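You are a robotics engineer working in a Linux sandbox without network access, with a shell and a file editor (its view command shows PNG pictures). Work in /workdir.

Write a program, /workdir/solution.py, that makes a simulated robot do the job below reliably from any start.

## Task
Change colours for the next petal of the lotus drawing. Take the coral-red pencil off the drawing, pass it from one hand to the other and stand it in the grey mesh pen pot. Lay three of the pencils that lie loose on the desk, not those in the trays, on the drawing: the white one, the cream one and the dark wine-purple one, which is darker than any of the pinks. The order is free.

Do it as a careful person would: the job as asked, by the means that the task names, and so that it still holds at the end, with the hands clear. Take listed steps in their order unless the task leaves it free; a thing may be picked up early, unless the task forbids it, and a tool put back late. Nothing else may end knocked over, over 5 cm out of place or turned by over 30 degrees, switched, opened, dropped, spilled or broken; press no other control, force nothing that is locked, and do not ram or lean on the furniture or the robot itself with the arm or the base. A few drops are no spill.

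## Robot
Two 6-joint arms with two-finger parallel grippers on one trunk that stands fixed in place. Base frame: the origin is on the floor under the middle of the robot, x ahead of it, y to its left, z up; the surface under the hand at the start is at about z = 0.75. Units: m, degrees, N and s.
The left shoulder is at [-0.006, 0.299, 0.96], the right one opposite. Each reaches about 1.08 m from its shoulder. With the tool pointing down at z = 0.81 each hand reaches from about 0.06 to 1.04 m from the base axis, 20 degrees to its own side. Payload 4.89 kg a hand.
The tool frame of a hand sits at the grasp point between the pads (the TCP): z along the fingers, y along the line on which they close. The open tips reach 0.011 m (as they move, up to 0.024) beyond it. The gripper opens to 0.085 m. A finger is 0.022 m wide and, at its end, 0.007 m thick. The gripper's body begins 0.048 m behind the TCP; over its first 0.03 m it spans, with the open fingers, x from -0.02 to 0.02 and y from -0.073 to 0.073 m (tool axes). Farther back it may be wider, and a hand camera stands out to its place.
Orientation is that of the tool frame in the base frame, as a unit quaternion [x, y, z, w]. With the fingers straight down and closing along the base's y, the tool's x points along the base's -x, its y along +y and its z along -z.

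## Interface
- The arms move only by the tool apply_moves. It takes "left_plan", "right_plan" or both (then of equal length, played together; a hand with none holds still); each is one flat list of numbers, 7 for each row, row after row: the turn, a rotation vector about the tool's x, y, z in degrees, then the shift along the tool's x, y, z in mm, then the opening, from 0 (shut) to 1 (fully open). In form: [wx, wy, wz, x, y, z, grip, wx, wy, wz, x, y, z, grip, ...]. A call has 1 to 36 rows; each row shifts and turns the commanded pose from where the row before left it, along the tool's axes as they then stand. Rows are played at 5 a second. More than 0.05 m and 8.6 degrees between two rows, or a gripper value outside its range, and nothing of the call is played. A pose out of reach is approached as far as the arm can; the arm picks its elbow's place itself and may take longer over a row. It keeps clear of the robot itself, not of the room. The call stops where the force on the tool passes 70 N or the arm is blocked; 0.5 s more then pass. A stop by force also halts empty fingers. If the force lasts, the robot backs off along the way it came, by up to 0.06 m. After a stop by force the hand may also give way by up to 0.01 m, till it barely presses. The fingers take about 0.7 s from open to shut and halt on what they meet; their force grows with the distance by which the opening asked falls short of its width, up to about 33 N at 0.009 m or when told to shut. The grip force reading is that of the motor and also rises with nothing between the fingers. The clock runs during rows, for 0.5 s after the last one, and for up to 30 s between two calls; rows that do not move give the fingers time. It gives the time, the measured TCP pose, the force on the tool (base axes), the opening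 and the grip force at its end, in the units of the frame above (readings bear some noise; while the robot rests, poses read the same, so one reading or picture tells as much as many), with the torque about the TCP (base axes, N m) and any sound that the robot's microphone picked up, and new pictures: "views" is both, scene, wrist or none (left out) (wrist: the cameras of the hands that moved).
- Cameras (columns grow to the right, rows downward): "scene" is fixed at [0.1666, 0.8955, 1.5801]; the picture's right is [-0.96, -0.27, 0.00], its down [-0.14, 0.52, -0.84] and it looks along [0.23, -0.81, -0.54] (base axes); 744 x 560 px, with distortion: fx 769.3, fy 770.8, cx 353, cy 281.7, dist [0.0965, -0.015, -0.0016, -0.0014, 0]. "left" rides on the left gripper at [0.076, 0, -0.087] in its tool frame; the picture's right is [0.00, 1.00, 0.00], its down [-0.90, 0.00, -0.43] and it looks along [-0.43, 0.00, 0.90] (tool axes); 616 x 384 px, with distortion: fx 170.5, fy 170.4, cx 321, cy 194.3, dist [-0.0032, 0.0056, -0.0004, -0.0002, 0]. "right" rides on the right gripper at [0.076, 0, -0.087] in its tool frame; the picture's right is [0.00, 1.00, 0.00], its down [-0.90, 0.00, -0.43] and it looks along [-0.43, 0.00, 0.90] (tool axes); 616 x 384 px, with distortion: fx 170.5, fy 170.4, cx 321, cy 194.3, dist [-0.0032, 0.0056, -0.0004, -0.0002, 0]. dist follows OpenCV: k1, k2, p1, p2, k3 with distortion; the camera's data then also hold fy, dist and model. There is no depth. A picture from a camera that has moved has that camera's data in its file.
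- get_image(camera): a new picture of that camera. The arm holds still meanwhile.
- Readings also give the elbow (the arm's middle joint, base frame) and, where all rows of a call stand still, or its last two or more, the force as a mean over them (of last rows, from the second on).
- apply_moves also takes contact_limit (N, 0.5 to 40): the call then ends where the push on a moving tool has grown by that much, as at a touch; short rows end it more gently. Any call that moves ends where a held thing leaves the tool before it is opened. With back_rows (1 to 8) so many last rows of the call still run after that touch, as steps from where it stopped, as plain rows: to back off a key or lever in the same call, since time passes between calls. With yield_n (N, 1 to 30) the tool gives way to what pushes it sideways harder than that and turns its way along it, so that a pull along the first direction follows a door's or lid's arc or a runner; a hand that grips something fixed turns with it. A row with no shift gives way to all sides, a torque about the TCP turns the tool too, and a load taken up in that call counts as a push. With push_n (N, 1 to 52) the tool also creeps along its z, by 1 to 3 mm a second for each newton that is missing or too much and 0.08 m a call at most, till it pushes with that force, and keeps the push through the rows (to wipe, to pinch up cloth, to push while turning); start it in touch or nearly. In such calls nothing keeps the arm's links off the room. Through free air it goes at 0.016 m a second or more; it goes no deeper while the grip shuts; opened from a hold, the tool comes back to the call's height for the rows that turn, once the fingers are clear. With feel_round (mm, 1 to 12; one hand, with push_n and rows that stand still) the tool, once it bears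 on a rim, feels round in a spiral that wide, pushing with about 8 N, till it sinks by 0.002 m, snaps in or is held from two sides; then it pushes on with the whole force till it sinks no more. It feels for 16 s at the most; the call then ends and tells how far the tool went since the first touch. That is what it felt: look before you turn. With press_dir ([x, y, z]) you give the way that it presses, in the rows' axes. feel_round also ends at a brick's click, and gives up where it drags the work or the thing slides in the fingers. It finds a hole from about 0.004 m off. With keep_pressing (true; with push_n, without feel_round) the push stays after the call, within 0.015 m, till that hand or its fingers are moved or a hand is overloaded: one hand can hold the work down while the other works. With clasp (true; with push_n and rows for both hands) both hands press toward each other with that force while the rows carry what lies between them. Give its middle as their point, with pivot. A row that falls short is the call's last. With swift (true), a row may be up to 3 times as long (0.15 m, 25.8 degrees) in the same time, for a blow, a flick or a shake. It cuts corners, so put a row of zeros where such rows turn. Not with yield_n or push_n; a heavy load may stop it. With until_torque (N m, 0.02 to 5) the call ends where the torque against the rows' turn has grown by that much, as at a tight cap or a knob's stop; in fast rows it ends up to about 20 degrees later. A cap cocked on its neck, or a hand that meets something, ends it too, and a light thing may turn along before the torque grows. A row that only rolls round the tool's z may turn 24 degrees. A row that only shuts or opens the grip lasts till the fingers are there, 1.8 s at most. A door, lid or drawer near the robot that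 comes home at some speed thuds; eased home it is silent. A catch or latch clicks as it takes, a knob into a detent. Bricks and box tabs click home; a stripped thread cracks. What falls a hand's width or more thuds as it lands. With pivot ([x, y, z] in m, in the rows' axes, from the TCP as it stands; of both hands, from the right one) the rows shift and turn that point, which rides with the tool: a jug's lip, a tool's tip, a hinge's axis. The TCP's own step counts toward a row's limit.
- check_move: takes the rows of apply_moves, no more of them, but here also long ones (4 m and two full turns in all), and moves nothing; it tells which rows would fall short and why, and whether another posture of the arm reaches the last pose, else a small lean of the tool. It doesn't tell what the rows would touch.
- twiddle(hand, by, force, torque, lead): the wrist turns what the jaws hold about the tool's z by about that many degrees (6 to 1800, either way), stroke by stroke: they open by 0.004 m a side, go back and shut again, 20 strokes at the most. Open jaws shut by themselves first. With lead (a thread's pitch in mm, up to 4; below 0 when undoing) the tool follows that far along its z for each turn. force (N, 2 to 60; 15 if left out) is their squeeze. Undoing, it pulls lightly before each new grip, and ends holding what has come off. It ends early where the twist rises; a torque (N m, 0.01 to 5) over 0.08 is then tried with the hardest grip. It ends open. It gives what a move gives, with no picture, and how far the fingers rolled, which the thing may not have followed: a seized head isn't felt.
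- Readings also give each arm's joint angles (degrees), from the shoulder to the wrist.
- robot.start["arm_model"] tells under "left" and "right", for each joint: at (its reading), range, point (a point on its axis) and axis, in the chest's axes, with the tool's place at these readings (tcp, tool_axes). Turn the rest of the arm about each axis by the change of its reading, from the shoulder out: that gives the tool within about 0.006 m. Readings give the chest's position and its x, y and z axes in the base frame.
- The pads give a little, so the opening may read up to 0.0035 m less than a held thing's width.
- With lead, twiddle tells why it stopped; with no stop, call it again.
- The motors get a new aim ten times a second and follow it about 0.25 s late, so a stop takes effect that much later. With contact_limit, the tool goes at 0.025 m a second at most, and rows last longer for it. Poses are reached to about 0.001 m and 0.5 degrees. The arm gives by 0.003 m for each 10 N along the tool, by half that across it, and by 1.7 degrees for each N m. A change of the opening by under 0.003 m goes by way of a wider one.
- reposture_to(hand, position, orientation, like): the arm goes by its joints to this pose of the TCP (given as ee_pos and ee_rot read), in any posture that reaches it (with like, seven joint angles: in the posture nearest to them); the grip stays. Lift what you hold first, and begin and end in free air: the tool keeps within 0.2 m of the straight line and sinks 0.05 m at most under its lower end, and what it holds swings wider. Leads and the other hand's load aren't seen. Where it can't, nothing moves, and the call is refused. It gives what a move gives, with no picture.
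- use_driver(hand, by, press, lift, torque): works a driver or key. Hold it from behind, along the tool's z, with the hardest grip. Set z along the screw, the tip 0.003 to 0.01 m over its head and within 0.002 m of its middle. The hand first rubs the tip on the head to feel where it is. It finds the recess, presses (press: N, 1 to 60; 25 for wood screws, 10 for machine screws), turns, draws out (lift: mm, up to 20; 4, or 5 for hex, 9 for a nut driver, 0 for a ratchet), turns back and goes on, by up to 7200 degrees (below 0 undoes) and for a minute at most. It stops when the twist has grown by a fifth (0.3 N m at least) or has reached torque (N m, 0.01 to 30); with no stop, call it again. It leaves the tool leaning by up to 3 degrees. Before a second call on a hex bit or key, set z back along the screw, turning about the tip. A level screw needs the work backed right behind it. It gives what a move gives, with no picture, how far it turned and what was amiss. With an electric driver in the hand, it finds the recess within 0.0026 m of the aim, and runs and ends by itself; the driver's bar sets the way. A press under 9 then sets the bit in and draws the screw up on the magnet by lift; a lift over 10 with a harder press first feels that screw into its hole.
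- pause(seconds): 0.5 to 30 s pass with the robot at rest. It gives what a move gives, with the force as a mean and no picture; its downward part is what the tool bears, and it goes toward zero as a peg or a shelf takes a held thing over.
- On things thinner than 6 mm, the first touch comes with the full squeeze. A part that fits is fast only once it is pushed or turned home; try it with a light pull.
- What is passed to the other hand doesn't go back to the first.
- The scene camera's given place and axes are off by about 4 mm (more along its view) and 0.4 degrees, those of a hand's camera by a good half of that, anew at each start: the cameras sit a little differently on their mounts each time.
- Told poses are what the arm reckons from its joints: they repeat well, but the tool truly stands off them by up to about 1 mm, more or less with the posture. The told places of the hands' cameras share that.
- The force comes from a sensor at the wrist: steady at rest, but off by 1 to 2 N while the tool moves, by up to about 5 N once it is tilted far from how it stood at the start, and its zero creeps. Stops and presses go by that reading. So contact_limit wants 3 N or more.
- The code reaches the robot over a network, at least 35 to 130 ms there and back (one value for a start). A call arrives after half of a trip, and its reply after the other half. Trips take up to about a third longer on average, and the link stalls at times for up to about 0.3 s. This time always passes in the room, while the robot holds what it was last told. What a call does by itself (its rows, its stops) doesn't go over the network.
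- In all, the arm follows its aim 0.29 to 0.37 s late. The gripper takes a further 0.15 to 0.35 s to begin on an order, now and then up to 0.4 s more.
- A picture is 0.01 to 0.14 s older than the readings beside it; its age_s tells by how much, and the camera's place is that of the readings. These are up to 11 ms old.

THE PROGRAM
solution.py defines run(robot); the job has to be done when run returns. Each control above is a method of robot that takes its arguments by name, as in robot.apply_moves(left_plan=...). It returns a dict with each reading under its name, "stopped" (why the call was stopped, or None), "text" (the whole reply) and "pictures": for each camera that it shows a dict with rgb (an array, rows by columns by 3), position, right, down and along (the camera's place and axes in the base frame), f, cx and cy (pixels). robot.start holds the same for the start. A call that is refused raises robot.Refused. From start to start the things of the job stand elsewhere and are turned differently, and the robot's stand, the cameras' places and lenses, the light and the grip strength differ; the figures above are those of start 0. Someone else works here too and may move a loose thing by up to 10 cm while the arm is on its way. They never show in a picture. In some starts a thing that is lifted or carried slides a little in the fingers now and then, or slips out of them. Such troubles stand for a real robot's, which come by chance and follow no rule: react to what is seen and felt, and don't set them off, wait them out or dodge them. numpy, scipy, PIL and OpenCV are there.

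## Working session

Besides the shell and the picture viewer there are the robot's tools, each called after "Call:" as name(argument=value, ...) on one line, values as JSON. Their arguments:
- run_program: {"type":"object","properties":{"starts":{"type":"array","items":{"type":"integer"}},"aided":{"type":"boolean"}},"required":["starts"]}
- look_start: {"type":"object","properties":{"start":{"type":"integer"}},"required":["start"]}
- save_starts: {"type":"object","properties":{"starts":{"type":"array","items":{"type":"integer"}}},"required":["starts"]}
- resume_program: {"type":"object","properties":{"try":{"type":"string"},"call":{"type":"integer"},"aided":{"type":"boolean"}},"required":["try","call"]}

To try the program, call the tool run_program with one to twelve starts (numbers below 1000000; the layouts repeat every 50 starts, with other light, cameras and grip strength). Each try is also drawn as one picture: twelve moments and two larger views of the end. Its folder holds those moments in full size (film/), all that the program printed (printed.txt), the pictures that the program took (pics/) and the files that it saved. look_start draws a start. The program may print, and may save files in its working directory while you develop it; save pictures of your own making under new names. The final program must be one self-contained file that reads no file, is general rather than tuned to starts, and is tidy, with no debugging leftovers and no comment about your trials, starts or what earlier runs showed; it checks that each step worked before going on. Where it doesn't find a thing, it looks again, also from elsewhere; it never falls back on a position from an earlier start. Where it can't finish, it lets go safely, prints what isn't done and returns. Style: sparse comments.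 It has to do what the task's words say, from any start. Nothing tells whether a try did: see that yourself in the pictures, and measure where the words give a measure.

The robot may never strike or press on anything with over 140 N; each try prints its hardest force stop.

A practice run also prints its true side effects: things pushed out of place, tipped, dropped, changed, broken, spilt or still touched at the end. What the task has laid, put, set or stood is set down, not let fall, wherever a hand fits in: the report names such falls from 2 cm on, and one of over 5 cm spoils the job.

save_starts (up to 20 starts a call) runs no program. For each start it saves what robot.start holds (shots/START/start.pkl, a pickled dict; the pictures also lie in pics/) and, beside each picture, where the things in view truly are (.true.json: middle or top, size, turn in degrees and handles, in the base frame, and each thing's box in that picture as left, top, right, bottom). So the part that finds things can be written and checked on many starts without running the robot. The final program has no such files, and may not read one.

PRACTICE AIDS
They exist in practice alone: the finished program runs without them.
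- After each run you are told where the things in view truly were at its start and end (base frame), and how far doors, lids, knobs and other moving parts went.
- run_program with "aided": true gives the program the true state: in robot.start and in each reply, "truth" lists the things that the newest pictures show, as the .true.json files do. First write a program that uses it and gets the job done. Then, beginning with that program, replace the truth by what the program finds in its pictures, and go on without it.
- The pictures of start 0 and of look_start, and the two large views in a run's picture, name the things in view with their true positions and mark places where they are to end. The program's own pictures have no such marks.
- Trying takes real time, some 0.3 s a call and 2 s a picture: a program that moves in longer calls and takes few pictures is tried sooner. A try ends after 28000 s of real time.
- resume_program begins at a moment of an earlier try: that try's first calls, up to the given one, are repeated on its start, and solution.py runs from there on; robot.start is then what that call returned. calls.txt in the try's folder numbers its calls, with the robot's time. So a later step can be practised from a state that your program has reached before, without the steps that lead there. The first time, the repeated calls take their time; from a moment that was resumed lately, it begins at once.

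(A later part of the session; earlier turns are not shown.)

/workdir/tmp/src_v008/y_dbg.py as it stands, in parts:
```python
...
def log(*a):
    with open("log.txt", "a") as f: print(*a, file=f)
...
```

Call:
run_program(starts=[15,18,19,20,22,23,25,26,27,28,29,30])

```text
start 15: the program ran to its end; ended at 177 s after 105 calls; force stops 0; side effects: none; picture: runs/012_start15/film.png
truly, at the start (base frame, m): neon coral pencil middle [0.879, -0.215, 0.776], turned -104.0 degrees; pen pot middle [0.436, 0.317, 0.799], turned -117.0 degrees; white pencil middle [0.522, -0.415, 0.754], turned 165.0 degrees; lotus drawing middle [0.896, -0.122, 0.772], its own corners [[0.726, -0.034, 0.772], [0.766, -0.262, 0.772], [1.066, -0.21, 0.772], [1.026, 0.018, 0.772]], 100% lying open; cream pencil middle [0.513, 0.011, 0.754], turned 173.0 degrees; mulberry pencil middle [0.457, -0.199, 0.754], turned 158.0 degrees; tangerine pencil middle [0.626, -0.446, 0.754], turned -88.0 degrees; magenta pencil middle [0.652, -0.438, 0.754], turned -91.0 degrees; rose pink pencil middle [0.678, -0.43, 0.754], turned -87.0 degrees; jet black pencil middle [0.789, -0.416, 0.768], turned 93.0 degrees; peat pencil middle [0.797, -0.415, 0.768], turned 93.0 degrees; iron grey pencil middle [0.805, -0.416, 0.768], turned 93.0 degrees; swatch book cover middle [0.793, -0.444, 0.76], turned to -0.0 degrees (shut 0.0, open 185.0); soot pencil middle [0.813, -0.414, 0.768], turned 93.0 degrees; swatch book middle [0.793, -0.444, 0.754], turned -86.0 degrees; spruce pencil middle [0.776, -0.304, 0.754], turned 28.0 degrees
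truly, at the end (base frame, m): neon coral pencil middle [0.435, 0.332, 0.826], turned -87.0 degrees; pen pot middle [0.436, 0.316, 0.799], turned -117.0 degrees; white pencil middle [0.868, -0.131, 0.776], turned -170.0 degrees; lotus drawing middle [0.896, -0.123, 0.772], its own corners [[0.725, -0.036, 0.772], [0.766, -0.264, 0.772], [1.066, -0.21, 0.772], [1.026, 0.018, 0.772]], 100% lying open; cream pencil middle [0.861, -0.102, 0.776], turned -170.0 degrees; mulberry pencil middle [0.875, -0.17, 0.776], turned -170.0 degrees; tangerine pencil middle [0.626, -0.446, 0.754], turned -88.0 degrees; magenta pencil middle [0.652, -0.438, 0.754], turned -91.0 degrees; binder clip middle [0.697, 0.588, 0.757], turned -60.0 degrees; eraser middle [0.7, -0.6, 0.756], turned -65.0 degrees; rose pink pencil middle [0.678, -0.43, 0.754], turned -87.0 degrees
truly, parts that move: swatch book cover turns from 0 (shut) to 185 (open) degrees: -0 at the start, -0 to -0 on the way, -0 at the end; sketchbook cover turns from 0 (shut) to 185 (open) degrees: -0 at the start, -0 to -0 on the way, -0 at the end; binder clip's jaw turns from 0 (shut) to 40 (open) degrees: -0 at the start, -0 to -0 on the way, -0 at the end

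start 18: the program ran to its end; ended at 172 s after 106 calls; force stops 0; side effects: none; picture: runs/012_start18/film.png
truly, at the start (base frame, m): neon coral pencil middle [0.829, -0.165, 0.776], turned -104.0 degrees; pen pot middle [0.454, 0.332, 0.799], turned -68.0 degrees; white pencil middle [0.409, -0.324, 0.754], turned -58.0 degrees; lotus drawing middle [0.846, -0.072, 0.772], its own corners [[0.676, 0.016, 0.772], [0.716, -0.212, 0.772], [1.016, -0.16, 0.772], [0.976, 0.068, 0.772]], 100% lying open; cream pencil middle [0.476, 0.097, 0.754], turned 121.0 degrees; mulberry pencil middle [0.406, -0.11, 0.754], turned 67.0 degrees; tangerine pencil middle [0.576, -0.396, 0.754], turned -88.0 degrees; magenta pencil middle [0.602, -0.388, 0.754], turned -91.0 degrees; rose pink pencil middle [0.628, -0.38, 0.754], turned -87.0 degrees; spruce pencil middle [0.726, -0.254, 0.754], turned 28.0 degrees; jet black pencil middle [0.739, -0.366, 0.768], turned 93.0 degrees; pumpkin pencil middle [0.667, 0.19, 0.757], turned -104.0 degrees; peat pencil middle [0.747, -0.365, 0.768], turned 93.0 degrees; blush pencil middle [0.675, 0.189, 0.757], turned -104.0 degrees; olive green pencil middle [0.742, -0.278, 0.754], turned 21.0 degrees; carmine pencil middle [0.607, -0.07, 0.754], turned -92.0 degrees
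truly, at the end (base frame, m): neon coral pencil middle [0.454, 0.347, 0.826], turned -88.0 degrees; pen pot middle [0.454, 0.33, 0.799], turned -68.0 degrees; white pencil middle [0.813, -0.077, 0.776], turned 10.0 degrees; lotus drawing middle [0.846, -0.073, 0.772], its own corners [[0.676, 0.015, 0.772], [0.715, -0.213, 0.772], [1.016, -0.161, 0.772], [0.976, 0.067, 0.772]], 100% lying open; cream pencil middle [0.809, -0.048, 0.776], turned 10.0 degrees; mulberry pencil middle [0.82, -0.117, 0.776], turned 10.0 degrees; tangerine pencil middle [0.576, -0.396, 0.754], turned -88.0 degrees; eraser middle [0.65, -0.55, 0.756], turned -65.0 degrees; blending stump middle [0.589, -0.71, 0.755], turned -82.0 degrees; magenta pencil middle [0.602, -0.388, 0.754], turned -91.0 degrees; binder clip middle [0.647, 0.638, 0.757], turned -60.0 degrees; rose pink pencil middle [0.628, -0.38, 0.754], turned -87.0 degrees
truly, parts that move: binder clip's jaw turns from 0 (shut) to 40 (open) degrees: -0 at the start, -0 to -0 on the way, -0 at the end; sketchbook cover turns from 0 (shut) to 185 (open) degrees: -0 at the start, -0 to -0 on the way, -0 at the end; swatch book cover turns from 0 (shut) to 185 (open) degrees: -0 at the start, -0 to -0 on the way, -0 at the end

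start 19: the program ran to its end; ended at 178 s after 108 calls; force stops 0; side effects: none; picture: runs/012_start19/film.png
truly, at the start (base frame, m): neon coral pencil middle [0.929, -0.265, 0.776], turned -104.0 degrees; pen pot middle [0.581, 0.111, 0.799], turned -8.0 degrees; white pencil middle [0.515, -0.339, 0.754], turned 13.0 degrees; lotus drawing middle [0.946, -0.172, 0.772], its own corners [[0.776, -0.084, 0.772], [0.816, -0.312, 0.772], [1.116, -0.26, 0.772], [1.076, -0.032, 0.772]], 100% lying open; cream pencil middle [0.617, -0.06, 0.754], turned -83.0 degrees; mulberry pencil middle [0.45, 0.009, 0.754], turned -21.0 degrees; pumpkin pencil middle [0.767, 0.09, 0.757], turned -104.0 degrees; blush pencil middle [0.775, 0.089, 0.757], turned -104.0 degrees; peach pencil middle [0.783, 0.086, 0.757], turned -104.0 degrees; salmon pencil middle [0.791, 0.084, 0.757], turned -104.0 degrees; jasmine yellow pencil middle [0.838, 0.072, 0.757], turned -104.0 degrees; amber pencil middle [0.756, -0.01, 0.754], turned -12.0 degrees; colour test sheet middle [0.83, 0.32, 0.75], its own corners [[0.72, 0.386, 0.75], [0.73, 0.239, 0.75], [0.94, 0.253, 0.75], [0.93, 0.401, 0.75]], 100% lying open; burnt umber pencil middle [0.752, -0.026, 0.754], turned -12.0 degrees; marigold pencil middle [0.854, 0.07, 0.757], turned -104.0 degrees; tray of warm colour pencils middle [0.858, 0.069, 0.755], turned -104.0 degrees
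truly, at the end (base frame, m): neon coral pencil middle [0.583, 0.126, 0.826], turned -90.0 degrees; pen pot middle [0.581, 0.11, 0.799], turned -8.0 degrees; white pencil middle [0.915, -0.181, 0.776], turned 9.0 degrees; lotus drawing middle [0.946, -0.173, 0.772], its own corners [[0.776, -0.086, 0.772], [0.817, -0.313, 0.772], [1.117, -0.26, 0.772], [1.076, -0.032, 0.772]], 100% lying open; cream pencil middle [0.913, -0.151, 0.776], turned -171.0 degrees; mulberry pencil middle [0.92, -0.217, 0.776], turned 9.0 degrees; tangerine pencil middle [0.676, -0.496, 0.754], turned -88.0 degrees; magenta pencil middle [0.702, -0.488, 0.754], turned -91.0 degrees
truly, parts that move: sketchbook cover turns from 0 (shut) to 185 (open) degrees: -0 at the start, -0 to -0 on the way, -0 at the end

start 20: the program ran to its end; ended at 172 s after 108 calls; force stops 0; side effects: none; picture: runs/012_start20/film.png
truly, at the start (base frame, m): neon coral pencil middle [0.879, -0.265, 0.776], turned -104.0 degrees; pen pot middle [0.54, 0.303, 0.799], turned -54.0 degrees; white pencil middle [0.412, -0.352, 0.754], turned -55.0 degrees; lotus drawing middle [0.896, -0.172, 0.772], its own corners [[0.726, -0.084, 0.772], [0.766, -0.312, 0.772], [1.066, -0.26, 0.772], [1.026, -0.032, 0.772]], 100% lying open; cream pencil middle [0.513, -0.171, 0.754], turned 98.0 degrees; mulberry pencil middle [0.382, -0.009, 0.754], turned 54.0 degrees; magenta pencil middle [0.652, -0.488, 0.754], turned -91.0 degrees; tangerine pencil middle [0.626, -0.496, 0.754], turned -88.0 degrees; rose pink pencil middle [0.678, -0.48, 0.754], turned -87.0 degrees; spruce pencil middle [0.776, -0.354, 0.754], turned 28.0 degrees; jet black pencil middle [0.789, -0.466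, 0.768], turned 93.0 degrees; peat pencil middle [0.797, -0.465, 0.768], turned 93.0 degrees; olive green pencil middle [0.792, -0.378, 0.754], turned 21.0 degrees; iron grey pencil middle [0.805, -0.466, 0.768], turned 93.0 degrees; leaf green pencil middle [0.803, -0.363, 0.754], turned 21.0 degrees; soot pencil middle [0.813, -0.464, 0.768], turned 93.0 degrees
truly, at the end (base frame, m): neon coral pencil middle [0.539, 0.318, 0.826], turned -84.0 degrees; pen pot middle [0.541, 0.301, 0.799], turned -54.0 degrees; white pencil middle [0.864, -0.177, 0.776], turned 10.0 degrees; lotus drawing middle [0.897, -0.172, 0.772], its own corners [[0.727, -0.084, 0.772], [0.766, -0.312, 0.772], [1.066, -0.26, 0.772], [1.027, -0.032, 0.772]], 100% lying open; cream pencil middle [0.872, -0.219, 0.776], turned 10.0 degrees; mulberry pencil middle [0.856, -0.141, 0.776], turned 10.0 degrees; tangerine pencil middle [0.626, -0.496, 0.754], turned -88.0 degrees; magenta pencil middle [0.652, -0.488, 0.754], turned -91.0 degrees; rose pink pencil middle [0.678, -0.48, 0.754], turned -87.0 degrees; binder clip middle [0.697, 0.538, 0.757], turned -60.0 degrees
truly, parts that move: binder clip's jaw turns from 0 (shut) to 40 (open) degrees: -0 at the start, -0 to -0 on the way, -0 at the end; sketchbook cover turns from 0 (shut) to 185 (open) degrees: -0 at the start, -0 to -0 on the way, -0 at the end; binder clip's jaw turns from 0 (shut) to 40 (open) degrees: -0 at the start, -0 to -0 on the way, -0 at the end; binder clip's jaw turns from 0 (shut) to 40 (open) degrees: -0 at the start, -0 to -0 on the way, -0 at the end

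start 22: the program ran to its end; ended at 180 s after 105 calls; force stops 0; side effects: none; picture: runs/012_start22/film.png
truly, at the start (base frame, m): neon coral pencil middle [0.929, -0.215, 0.776], turned -104.0 degrees; pen pot middle [0.497, 0.31, 0.799], turned 14.0 degrees; white pencil middle [0.415, -0.161, 0.754], turned 108.0 degrees; lotus drawing middle [0.946, -0.122, 0.772], its own corners [[0.776, -0.034, 0.772], [0.816, -0.262, 0.772], [1.116, -0.209, 0.772], [1.076, 0.018, 0.772]], 100% lying open; cream pencil middle [0.485, 0.166, 0.754], turned -24.0 degrees; mulberry pencil middle [0.547, -0.357, 0.754], turned 73.0 degrees; tangerine pencil middle [0.676, -0.446, 0.754], turned -88.0 degrees; magenta pencil middle [0.702, -0.438, 0.754], turned -91.0 degrees; pumpkin pencil middle [0.767, 0.14, 0.757], turned -104.0 degrees
truly, at the end (base frame, m): neon coral pencil middle [0.496, 0.325, 0.826], turned -87.0 degrees; pen pot middle [0.497, 0.308, 0.799], turned 14.0 degrees; white pencil middle [0.908, -0.136, 0.776], turned 11.0 degrees; lotus drawing middle [0.946, -0.123, 0.772], its own corners [[0.776, -0.036, 0.772], [0.816, -0.263, 0.772], [1.116, -0.21, 0.772], [1.076, 0.018, 0.772]], 100% lying open; cream pencil middle [0.898, -0.105, 0.776], turned 11.0 degrees; mulberry pencil middle [0.924, -0.172, 0.776], turned 11.0 degrees; tangerine pencil middle [0.676, -0.446, 0.754], turned -88.0 degrees
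truly, parts that move: sketchbook cover turns from 0 (shut) to 185 (open) degrees: -0 at the start, -0 to -0 on the way, -0 at the end; binder clip's jaw turns from 0 (shut) to 40 (open) degrees: -0 at the start, -0 to -0 on the way, -0 at the end; binder clip's jaw turns from 0 (shut) to 40 (open) degrees: -0 at the start, -0 to -0 on the way, -0 at the end; binder clip's jaw turns from 0 (shut) to 40 (open) degrees: -0 at the start, -0 to -0 on the way, -0 at the end; swatch book cover turns from 0 (shut) to 185 (open) degrees: -0 at the start, -0 to -0 on the way, -0 at the end

start 23: the program ran to its end; ended at 181 s after 108 calls; force stops 0; side effects: none; picture: runs/012_start23/film.png
truly, at the start (base frame, m): neon coral pencil middle [0.929, -0.215, 0.776], turned -104.0 degrees; pen pot middle [0.625, 0.417, 0.799], turned -177.0 degrees; white pencil middle [0.612, -0.37, 0.754], turned -115.0 degrees; lotus drawing middle [0.946, -0.122, 0.772], its own corners [[0.776, -0.034, 0.772], [0.816, -0.262, 0.772], [1.116, -0.21, 0.772], [1.076, 0.018, 0.772]], 100% lying open; cream pencil middle [0.589, 0.214, 0.754], turned 148.0 degrees; mulberry pencil middle [0.495, -0.037, 0.754], turned 130.0 degrees; fuchsia pencil middle [0.686, -0.106, 0.754], turned -89.0 degrees; carmine pencil middle [0.707, -0.12, 0.754], turned -92.0 degrees; tangerine pencil middle [0.676, -0.446, 0.754], turned -88.0 degrees; magenta pencil middle [0.702, -0.438, 0.754], turned -91.0 degrees; rose pink pencil middle [0.728, -0.43, 0.754], turned -87.0 degrees
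truly, at the end (base frame, m): neon coral pencil middle [0.625, 0.432, 0.826], turned -86.0 degrees; pen pot middle [0.626, 0.416, 0.799], turned -176.0 degrees; white pencil middle [0.909, -0.13, 0.776], turned -170.0 degrees; lotus drawing middle [0.946, -0.123, 0.772], its own corners [[0.776, -0.036, 0.772], [0.816, -0.263, 0.772], [1.116, -0.21, 0.772], [1.076, 0.018, 0.772]], 100% lying open; cream pencil middle [0.923, -0.167, 0.776], turned -170.0 degrees; mulberry pencil middle [0.899, -0.1, 0.776], turned 10.0 degrees; tangerine pencil middle [0.676, -0.446, 0.754], turned -88.0 degrees
truly, parts that move: binder clip's jaw turns from 0 (shut) to 40 (open) degrees: -0 at the start, -0 to -0 on the way, -0 at the end; binder clip's jaw turns from 0 (shut) to 40 (open) degrees: -0 at the start, -0 to -0 on the way, -0 at the end; sketchbook cover turns from 0 (shut) to 185 (open) degrees: -0 at the start, -0 to -0 on the way, -0 at the end; swatch book cover turns from 0 (shut) to 185 (open) degrees: -0 at the start, -0 to -0 on the way, -0 at the end

start 25: the program ran to its end; ended at 168 s after 106 calls; force stops 0; side effects: none; picture: runs/012_start25/film.png
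truly, at the start (base frame, m): neon coral pencil middle [0.879, -0.265, 0.776], turned -104.0 degrees; pen pot middle [0.609, 0.297, 0.799], turned -42.0 degrees; white pencil middle [0.429, -0.326, 0.754], turned -172.0 degrees; lotus drawing middle [0.896, -0.172, 0.772], its own corners [[0.726, -0.084, 0.772], [0.766, -0.312, 0.772], [1.066, -0.26, 0.772], [1.026, -0.032, 0.772]], 100% lying open; cream pencil middle [0.378, -0.138, 0.754], turned 156.0 degrees; mulberry pencil middle [0.417, -0.225, 0.754], turned -1.0 degrees; tangerine pencil middle [0.626, -0.496, 0.754], turned -88.0 degrees; magenta pencil middle [0.652, -0.488, 0.754], turned -91.0 degrees; rose pink pencil middle [0.678, -0.48, 0.754], turned -87.0 degrees; pumpkin pencil middle [0.717, 0.09, 0.757], turned -104.0 degrees; blush pencil middle [0.725, 0.089, 0.757], turned -104.0 degrees; peach pencil middle [0.733, 0.086, 0.757], turned -104.0 degrees; jet black pencil middle [0.789, -0.466, 0.768], turned 93.0 degrees; salmon pencil middle [0.741, 0.084, 0.757], turned -104.0 degrees; peat pencil middle [0.797, -0.465, 0.768], turned 93.0 degrees; iron grey pencil middle [0.805, -0.466, 0.768], turned 93.0 degrees
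truly, at the end (base frame, m): neon coral pencil middle [0.609, 0.312, 0.827], turned -86.0 degrees; pen pot middle [0.609, 0.296, 0.799], turned -42.0 degrees; white pencil middle [0.868, -0.18, 0.776], turned -170.0 degrees; lotus drawing middle [0.896, -0.172, 0.772], its own corners [[0.726, -0.084, 0.772], [0.766, -0.312, 0.772], [1.066, -0.26, 0.772], [1.026, -0.032, 0.772]], 100% lying open; cream pencil middle [0.862, -0.149, 0.776], turned -170.0 degrees; mulberry pencil middle [0.872, -0.22, 0.776], turned 10.0 degrees; tangerine pencil middle [0.626, -0.496, 0.754], turned -88.0 degrees; magenta pencil middle [0.652, -0.488, 0.754], turned -91.0 degrees; binder clip's jaw middle [0.701, 0.541, 0.766], turned to -0.0 degrees (shut 0.0, open 40.0); rose pink pencil middle [0.678, -0.48, 0.754], turned -87.0 degrees; binder clip middle [0.697, 0.538, 0.757], turned -60.0 degrees
truly, parts that move: binder clip's jaw turns from 0 (shut) to 40 (open) degrees: -0 at the start, -0 to -0 on the way, -0 at the end; sketchbook cover turns from 0 (shut) to 185 (open) degrees: -0 at the start, -0 to -0 on the way, -0 at the end; binder clip's jaw turns from 0 (shut) to 40 (open) degrees: -0 at the start, -0 to -0 on the way, -0 at the end; binder clip's jaw turns from 0 (shut) to 40 (open) degrees: -0 at the start, -0 to -0 on the way, -0 at the end

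start 26: the program ran to its end; ended at 167 s after 105 calls; force stops 0; side effects: none; picture: runs/012_start26/film.png
truly, at the start (base frame, m): neon coral pencil middle [0.829, -0.215, 0.776], turned -104.0 degrees; pen pot middle [0.4, 0.326, 0.799], turned -70.0 degrees; white pencil middle [0.454, -0.433, 0.754], turned 19.0 degrees; lotus drawing middle [0.846, -0.122, 0.772], its own corners [[0.676, -0.034, 0.772], [0.716, -0.262, 0.772], [1.016, -0.21, 0.772], [0.976, 0.018, 0.772]], 100% lying open; cream pencil middle [0.376, -0.135, 0.754], turned -31.0 degrees; mulberry pencil middle [0.461, 0.074, 0.754], turned 98.0 degrees; magenta pencil middle [0.602, -0.438, 0.754], turned -91.0 degrees; rose pink pencil middle [0.628, -0.43, 0.754], turned -87.0 degrees; carmine pencil middle [0.607, -0.12, 0.754], turned -92.0 degrees; tangerine pencil middle [0.576, -0.446, 0.754], turned -88.0 degrees; spruce pencil middle [0.726, -0.304, 0.754], turned 28.0 degrees; fuchsia pencil middle [0.586, -0.106, 0.754], turned -89.0 degrees; olive green pencil middle [0.742, -0.328, 0.754], turned 21.0 degrees; jet black pencil middle [0.739, -0.416, 0.768], turned 93.0 degrees; burnt umber pencil middle [0.652, 0.024, 0.754], turned -12.0 degrees; amber pencil middle [0.656, 0.04, 0.754], turned -12.0 degrees
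truly, at the end (base frame, m): neon coral pencil middle [0.4, 0.341, 0.827], turned -83.0 degrees; pen pot middle [0.4, 0.325, 0.799], turned -70.0 degrees; white pencil middle [0.82, -0.129, 0.776], turned 10.0 degrees; lotus drawing middle [0.846, -0.123, 0.772], its own corners [[0.676, -0.036, 0.772], [0.716, -0.264, 0.772], [1.017, -0.21, 0.772], [0.976, 0.018, 0.772]], 100% lying open; cream pencil middle [0.813, -0.1, 0.776], turned 10.0 degrees; mulberry pencil middle [0.825, -0.167, 0.776], turned 10.0 degrees; tangerine pencil middle [0.576, -0.446, 0.754], turned -88.0 degrees; magenta pencil middle [0.602, -0.438, 0.754], turned -91.0 degrees; eraser middle [0.65, -0.6, 0.756], turned -65.0 degrees; binder clip middle [0.647, 0.588, 0.757], turned -60.0 degrees; rose pink pencil middle [0.628, -0.43, 0.754], turned -87.0 degrees; blending stump middle [0.589, -0.76, 0.755], turned -82.0 degrees; binder clip's jaw middle [0.69, 0.641, 0.766], turned to -0.0 degrees (shut 0.0, open 40.0); binder clip middle [0.691, 0.636, 0.757], turned 10.0 degrees
truly, parts that move: binder clip's jaw turns from 0 (shut) to 40 (open) degrees: -0 at the start, -0 to -0 on the way, -0 at the end; binder clip's jaw turns from 0 (shut) to 40 (open) degrees: -0 at the start, -0 to -0 on the way, -0 at the end; sketchbook cover turns from 0 (shut) to 185 (open) degrees: -0 at the start, -0 to -0 on the way, -0 at the end; binder clip's jaw turns from 0 (shut) to 40 (open) degrees: -0 at the start, -0 to -0 on the way, -0 at the end; swatch book cover turns from 0 (shut) to 185 (open) degrees: -0 at the start, -0 to -0 on the way, -0 at the end

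start 27: the program ran to its end; ended at 175 s after 107 calls; force stops 0; side effects: none; picture: runs/012_start27/film.png
truly, at the start (base frame, m): neon coral pencil middle [0.879, -0.265, 0.776], turned -104.0 degrees; pen pot middle [0.457, 0.382, 0.799], turned 149.0 degrees; white pencil middle [0.455, -0.162, 0.754], turned 120.0 degrees; lotus drawing middle [0.896, -0.172, 0.772], its own corners [[0.726, -0.084, 0.772], [0.766, -0.312, 0.772], [1.066, -0.26, 0.772], [1.026, -0.032, 0.772]], 100% lying open; cream pencil middle [0.506, 0.031, 0.754], turned 167.0 degrees; mulberry pencil middle [0.42, -0.303, 0.754], turned -27.0 degrees; pumpkin pencil middle [0.717, 0.09, 0.757], turned -104.0 degrees; blush pencil middle [0.725, 0.089, 0.757], turned -104.0 degrees; peach pencil middle [0.733, 0.086, 0.757], turned -104.0 degrees; salmon pencil middle [0.741, 0.084, 0.757], turned -104.0 degrees; amber pencil middle [0.706, -0.01, 0.754], turned -12.0 degrees; burnt umber pencil middle [0.702, -0.026, 0.754], turned -12.0 degrees; jasmine yellow pencil middle [0.788, 0.072, 0.757], turned -104.0 degrees; yellow ochre pencil middle [0.727, -0.023, 0.754], turned -12.0 degrees; sunflower pencil middle [0.713, -0.037, 0.754], turned -11.0 degrees; tangerine pencil middle [0.626, -0.496, 0.754], turned -88.0 degrees
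truly, at the end (base frame, m): neon coral pencil middle [0.459, 0.397, 0.826], turned -88.0 degrees; pen pot middle [0.457, 0.38, 0.799], turned 149.0 degrees; white pencil middle [0.866, -0.179, 0.776], turned 10.0 degrees; lotus drawing middle [0.896, -0.176, 0.772], its own corners [[0.725, -0.091, 0.772], [0.768, -0.318, 0.772], [1.068, -0.261, 0.772], [1.024, -0.034, 0.772]], 100% lying open; cream pencil middle [0.86, -0.149, 0.776], turned -170.0 degrees; mulberry pencil middle [0.871, -0.219, 0.776], turned 10.0 degrees; tangerine pencil middle [0.626, -0.496, 0.754], turned -88.0 degrees; magenta pencil middle [0.652, -0.488, 0.754], turned -91.0 degrees; binder clip's jaw middle [0.701, 0.541, 0.766], turned to -0.0 degrees (shut 0.0, open 40.0); rose pink pencil middle [0.678, -0.48, 0.754], turned -87.0 degrees; binder clip middle [0.697, 0.538, 0.757], turned -60.0 degrees
truly, parts that move: binder clip's jaw turns from 0 (shut) to 40 (open) degrees: -0 at the start, -0 to -0 on the way, -0 at the end; binder clip's jaw turns from 0 (shut) to 40 (open) degrees: -0 at the start, -0 to -0 on the way, -0 at the end; binder clip's jaw turns from 0 (shut) to 40 (open) degrees: -0 at the start, -0 to -0 on the way, -0 at the end; sketchbook cover turns from 0 (shut) to 185 (open) degrees: -0 at the start, -0 to -0 on the way, -0 at the end

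start 28: the program ran to its end; ended at 193 s after 112 calls; force stops 0; side effects: none; picture: runs/012_start28/film.png
truly, at the start (base frame, m): neon coral pencil middle [0.929, -0.215, 0.776], turned -104.0 degrees; pen pot middle [0.66, 0.354, 0.799], turned -59.0 degrees; white pencil middle [0.602, -0.321, 0.754], turned 4.0 degrees; lotus drawing middle [0.946, -0.122, 0.772], its own corners [[0.776, -0.034, 0.772], [0.816, -0.262, 0.772], [1.116, -0.21, 0.772], [1.076, 0.018, 0.772]], 100% lying open; cream pencil middle [0.591, 0.147, 0.754], turned 166.0 degrees; mulberry pencil middle [0.439, 0.03, 0.754], turned 145.0 degrees; magenta pencil middle [0.702, -0.438, 0.754], turned -91.0 degrees; tangerine pencil middle [0.676, -0.446, 0.754], turned -88.0 degrees; rose pink pencil middle [0.728, -0.43, 0.754], turned -87.0 degrees; spruce pencil middle [0.826, -0.304, 0.754], turned 28.0 degrees; jet black pencil middle [0.839, -0.416, 0.768], turned 93.0 degrees; peat pencil middle [0.847, -0.415, 0.768], turned 93.0 degrees; olive green pencil middle [0.842, -0.328, 0.754], turned 21.0 degrees; iron grey pencil middle [0.855, -0.416, 0.768], turned 93.0 degrees; leaf green pencil middle [0.853, -0.313, 0.754], turned 21.0 degrees; soot pencil middle [0.863, -0.414, 0.768], turned 93.0 degrees
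truly, at the end (base frame, m): neon coral pencil middle [0.66, 0.369, 0.826], turned -89.0 degrees; pen pot middle [0.66, 0.353, 0.799], turned -59.0 degrees; white pencil middle [0.904, -0.132, 0.776], turned 10.0 degrees; lotus drawing middle [0.946, -0.123, 0.772], its own corners [[0.776, -0.035, 0.772], [0.815, -0.263, 0.772], [1.116, -0.211, 0.772], [1.077, 0.017, 0.772]], 100% lying open; cream pencil middle [0.923, -0.167, 0.776], turned -170.0 degrees; mulberry pencil middle [0.896, -0.101, 0.776], turned -170.0 degrees; tangerine pencil middle [0.676, -0.446, 0.754], turned -88.0 degrees
truly, parts that move: binder clip's jaw turns from 0 (shut) to 40 (open) degrees: -0 at the start, -0 to -0 on the way, -0 at the end; binder clip's jaw turns from 0 (shut) to 40 (open) degrees: -0 at the start, -0 to -0 on the way, -0 at the end; binder clip's jaw turns from 0 (shut) to 40 (open) degrees: -0 at the start, -0 to -0 on the way, -0 at the end; sketchbook cover turns from 0 (shut) to 185 (open) degrees: -0 at the start, -0 to -0 on the way, -0 at the end

start 29: the program ran to its end; ended at 181 s after 107 calls; force stops 0; side effects: none; picture: runs/012_start29/film.png
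truly, at the start (base frame, m): neon coral pencil middle [0.929, -0.265, 0.776], turned -104.0 degrees; pen pot middle [0.596, 0.258, 0.799], turned 133.0 degrees; white pencil middle [0.623, -0.42, 0.754], turned -85.0 degrees; lotus drawing middle [0.946, -0.172, 0.772], its own corners [[0.776, -0.084, 0.772], [0.816, -0.312, 0.772], [1.116, -0.26, 0.772], [1.076, -0.032, 0.772]], 100% lying open; cream pencil middle [0.459, 0.05, 0.754], turned 172.0 degrees; mulberry pencil middle [0.497, -0.219, 0.754], turned -174.0 degrees; pumpkin pencil middle [0.767, 0.09, 0.757], turned -104.0 degrees; blush pencil middle [0.775, 0.089, 0.757], turned -104.0 degrees; amber pencil middle [0.756, -0.01, 0.754], turned -12.0 degrees; burnt umber pencil middle [0.752, -0.026, 0.754], turned -12.0 degrees; peach pencil middle [0.783, 0.086, 0.757], turned -104.0 degrees; salmon pencil middle [0.791, 0.084, 0.757], turned -104.0 degrees; lemon yellow pencil middle [0.757, -0.045, 0.754], turned -11.0 degrees; sunflower pencil middle [0.763, -0.037, 0.754], turned -11.0 degrees; yellow ochre pencil middle [0.777, -0.023, 0.754], turned -12.0 degrees; tangerine pencil middle [0.676, -0.496, 0.754], turned -88.0 degrees
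truly, at the end (base frame, m): neon coral pencil middle [0.594, 0.273, 0.826], turned -86.0 degrees; pen pot middle [0.596, 0.257, 0.799], turned 133.0 degrees; white pencil middle [0.917, -0.176, 0.776], turned 10.0 degrees; lotus drawing middle [0.946, -0.17, 0.772], its own corners [[0.778, -0.079, 0.772], [0.814, -0.308, 0.772], [1.115, -0.26, 0.772], [1.079, -0.032, 0.772]], 100% lying open; cream pencil middle [0.922, -0.214, 0.776], turned -170.0 degrees; mulberry pencil middle [0.911, -0.137, 0.776], turned -170.0 degrees; tangerine pencil middle [0.676, -0.496, 0.754], turned -88.0 degrees
truly, parts that move: binder clip's jaw turns from 0 (shut) to 40 (open) degrees: -0 at the start, -0 to -0 on the way, -0 at the end; sketchbook cover turns from 0 (shut) to 185 (open) degrees: -0 at the start, -0 to -0 on the way, -0 at the end; binder clip's jaw turns from 0 (shut) to 40 (open) degrees: -0 at the start, -0 to -0 on the way, -0 at the end; binder clip's jaw turns from 0 (shut) to 40 (open) degrees: -0 at the start, -0 to -0 on the way, -0 at the end; swatch book cover turns from 0 (shut) to 185 (open) degrees: -0 at the start, -0 to -0 on the way, -0 at the end

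start 30: the program ran to its end; ended at 179 s after 108 calls; force stops 0; side effects: none; picture: runs/012_start30/film.png
truly, at the start (base frame, m): neon coral pencil middle [0.929, -0.215, 0.776], turned -104.0 degrees; pen pot middle [0.547, 0.43, 0.799], turned 138.0 degrees; white pencil middle [0.442, -0.315, 0.754], turned -67.0 degrees; lotus drawing middle [0.946, -0.122, 0.772], its own corners [[0.776, -0.034, 0.772], [0.816, -0.262, 0.772], [1.116, -0.21, 0.772], [1.076, 0.018, 0.772]], 100% lying open; cream pencil middle [0.561, 0.216, 0.754], turned 27.0 degrees; mulberry pencil middle [0.582, -0.373, 0.754], turned 109.0 degrees; pumpkin pencil middle [0.767, 0.14, 0.757], turned -104.0 degrees; tangerine pencil middle [0.676, -0.446, 0.754], turned -88.0 degrees; magenta pencil middle [0.702, -0.438, 0.754], turned -91.0 degrees; carmine pencil middle [0.707, -0.12, 0.754], turned -92.0 degrees; fuchsia pencil middle [0.686, -0.106, 0.754], turned -89.0 degrees; blush pencil middle [0.775, 0.139, 0.757], turned -104.0 degrees; amber pencil middle [0.756, 0.04, 0.754], turned -12.0 degrees; rose pink pencil middle [0.728, -0.43, 0.754], turned -87.0 degrees; burnt umber pencil middle [0.752, 0.024, 0.754], turned -12.0 degrees; peach pencil middle [0.783, 0.136, 0.757], turned -104.0 degrees
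truly, at the end (base frame, m): neon coral pencil middle [0.548, 0.445, 0.827], turned -89.0 degrees; pen pot middle [0.548, 0.429, 0.799], turned 138.0 degrees; white pencil middle [0.907, -0.135, 0.776], turned 10.0 degrees; lotus drawing middle [0.946, -0.122, 0.772], its own corners [[0.777, -0.034, 0.772], [0.816, -0.262, 0.772], [1.116, -0.21, 0.772], [1.077, 0.018, 0.772]], 100% lying open; cream pencil middle [0.903, -0.104, 0.776], turned 10.0 degrees; mulberry pencil middle [0.927, -0.17, 0.776], turned -170.0 degrees; tangerine pencil middle [0.676, -0.446, 0.754], turned -88.0 degrees
truly, parts that move: binder clip's jaw turns from 0 (shut) to 40 (open) degrees: -0 at the start, -0 to -0 on the way, -0 at the end; sketchbook cover turns from 0 (shut) to 185 (open) degrees: -0 at the start, -0 to -0 on the way, -0 at the end; binder clip's jaw turns from 0 (shut) to 40 (open) degrees: -0 at the start, -0 to -0 on the way, -0 at the end; binder clip's jaw turns from 0 (shut) to 40 (open) degrees: -0 at the start, -0 to -0 on the way, -0 at the end; swatch book cover turns from 0 (shut) to 185 (open) degrees: -0 at the start, -0 to -0 on the way, -0 at the end
```

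```bash
cd /workdir && cat > tmp/t16.py <<'EOF'
import glob,re,sys,json,numpy as np
np.set_printoptions(precision=3,suppress=True,linewidth=200)
S={}
def add(k,v): S.setdefault(k,[]).append(v)
num=lambda l:[float(a) for a in re.findall(r'-?\d+\.?\d*(?:e-?\d+)?',l)]
for run in sorted(sum((glob.glob('runs/%s_*'%r) for r in sys.argv[1:]),[])):
    L=open(run+'/log.txt').read().split('\n'); maps=[]
    for l in L:
        w=l.split()
        if not w: continue
        if w[0]=='locate': add('locate',num(l)[-1])
        if w[0]=='sheet': add('sheet',num(l)[-1])
        if w[0]=='over': add('over',num(l)[-1])
        if w[0]=='standing': add('standing',num(l)[-1])
        if w[0]=='stood': add('stood',num(l)[0])
        if w[0]=='down': add('down',num(l)[0])
        if w[0]=='touch': add('touch',num(l)[2])
        if w[0]=='offer': x=num(l); add('offer score',x[2]); add('offer off',x[3]); add('offer swing',x[4])
        if w[0]=='entry': x=num(l); add('entry d',np.linalg.norm(x[6:9])); add('butt x',x[0])
        if w[0]=='detour' and float(w[3])>0: print(run,l[:100])
        if w[0]=='TROUBLE': print(run,l)
        if w[0]=='laid':
            if w[1]!='0' or w[2]=='None': print(run,l[:110])
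            else: add('laid '+w[2],float(re.search(r' s(\S+)',l)[1]))
        if w[0] in('map','near','aim') and w[1]!='None':
            x=num(l)
            if w[0]=='map': maps.append((w[1],np.array(x[:2])))
            if w[0]=='near' and w[-1]=='True':
                for k in 'Lwlas': add(f'near {w[1]} {k}',float(re.search(r' %s(\d\S*)'%k,l)[1]))
                if w[1]!='pale': add(f'near {w[1]} h',float(re.search(r' h(\S+)',l)[1]))
            if w[0]=='aim':
                add('aim s',float(re.search(r' s(\S+)',l)[1]))
                d=min([np.linalg.norm(m-x[:2]) for k,m in maps]); add('map-aim',d)
                if d>0.02: print(run,'moved?',d,l[:80])
    add('pics',sum(l.startswith('PIC') for l in L))
for k,v in sorted(S.items()): print(k,len(v),np.percentile(v,[0,10,50,90,100]))
EOF
python3 tmp/t16.py 012
```

```text
aim s 48 [0.75  0.78  0.875 0.9   0.91 ]
butt x 12 [0.002 0.003 0.004 0.006 0.007]
down 36 [0.001 0.001 0.001 0.002 0.002]
entry d 12 [0.002 0.002 0.002 0.004 0.006]
laid pale 48 [0.67 0.72 0.77 0.82 0.82]
laid wine 24 [0.89 0.9  0.91 0.92 0.92]
locate 34 [0.06 0.52 0.68 0.73 0.78]
map-aim 48 [0.    0.001 0.003 0.005 0.008]
near pale L 27 [ 78.  152.8 169.  174.  176. ]
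near pale a 27 [0.99 1.   1.   1.   1.  ]
near pale l 27 [3.04  3.406 3.64  4.066 4.28 ]
near pale s 27 [0.87 0.89 0.9  0.91 0.92]
near pale w 27 [5.  5.8 6.5 7.5 8. ]
near red L 12 [165.  165.  168.  169.8 171. ]
near red a 12 [0.23  0.23  0.245 0.26  0.26 ]
near red h 12 [0.06 0.07 0.07 0.08 0.08]
near red l 12 [5.73  5.8   6.215 6.645 6.87 ]
near red s 12 [0.86  0.861 0.87  0.88  0.88 ]
near red w 12 [7.5 7.5 8.  8.  8. ]
near wine L 12 [164. 168. 171. 174. 174.]
near wine a 12 [0.99 1.   1.   1.   1.  ]
near wine h 12 [0.33  0.35  0.37  0.379 0.38 ]
near wine l 12 [2.06  2.063 2.275 2.577 2.64 ]
near wine s 12 [0.76 0.77 0.78 0.8  0.8 ]
near wine w 12 [5.5  5.55 6.   6.5  7.  ]
offer off 12 [-0.004 -0.002 -0.001  0.002  0.007]
offer score 12 [0.707 0.755 0.868 0.956 1.   ]
offer swing 12 [-0.667 -0.408  0.327  1.136 10.   ]
over 36 [0.357 0.429 0.543 0.614 0.688]
pics 12 [28. 28. 29. 29. 31.]
sheet 24 [0.623 0.666 0.835 0.987 1.024]
standing 12 [1. 1. 1. 1. 1.]
stood 12 [-0.002 -0.002 -0.001  0.002  0.002]
touch 48 [-0.001 -0.001 -0.     0.001  0.001]
```

```bash
cd /workdir; ls; cat build.sh; wc -l src/* solution.py
```

```text
build.sh
pics
runs
shots
solution.py
src
start0
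tmp
#!/bin/bash
cd /workdir
if [ "$1" = final ]; then cat src/a_head.py src/b_see.py src/c_arm.py src/d_job.py | grep -v '# DBG' > solution.py
else cat src/a_head.py src/b_see.py src/c_arm.py src/d_job.py src/y_dbg.py $2 > solution.py; fi
python3 -m py_compile solution.py && rm -rf __pycache__; python3 -m pyflakes solution.py 2>/dev/null; wc -l solution.py
    76 src/a_head.py
   293 src/b_see.py
   179 src/c_arm.py
   558 src/d_job.py
    13 src/y_dbg.py
    90 src/z_aided.py
  1119 solution.py
  2328 total
```

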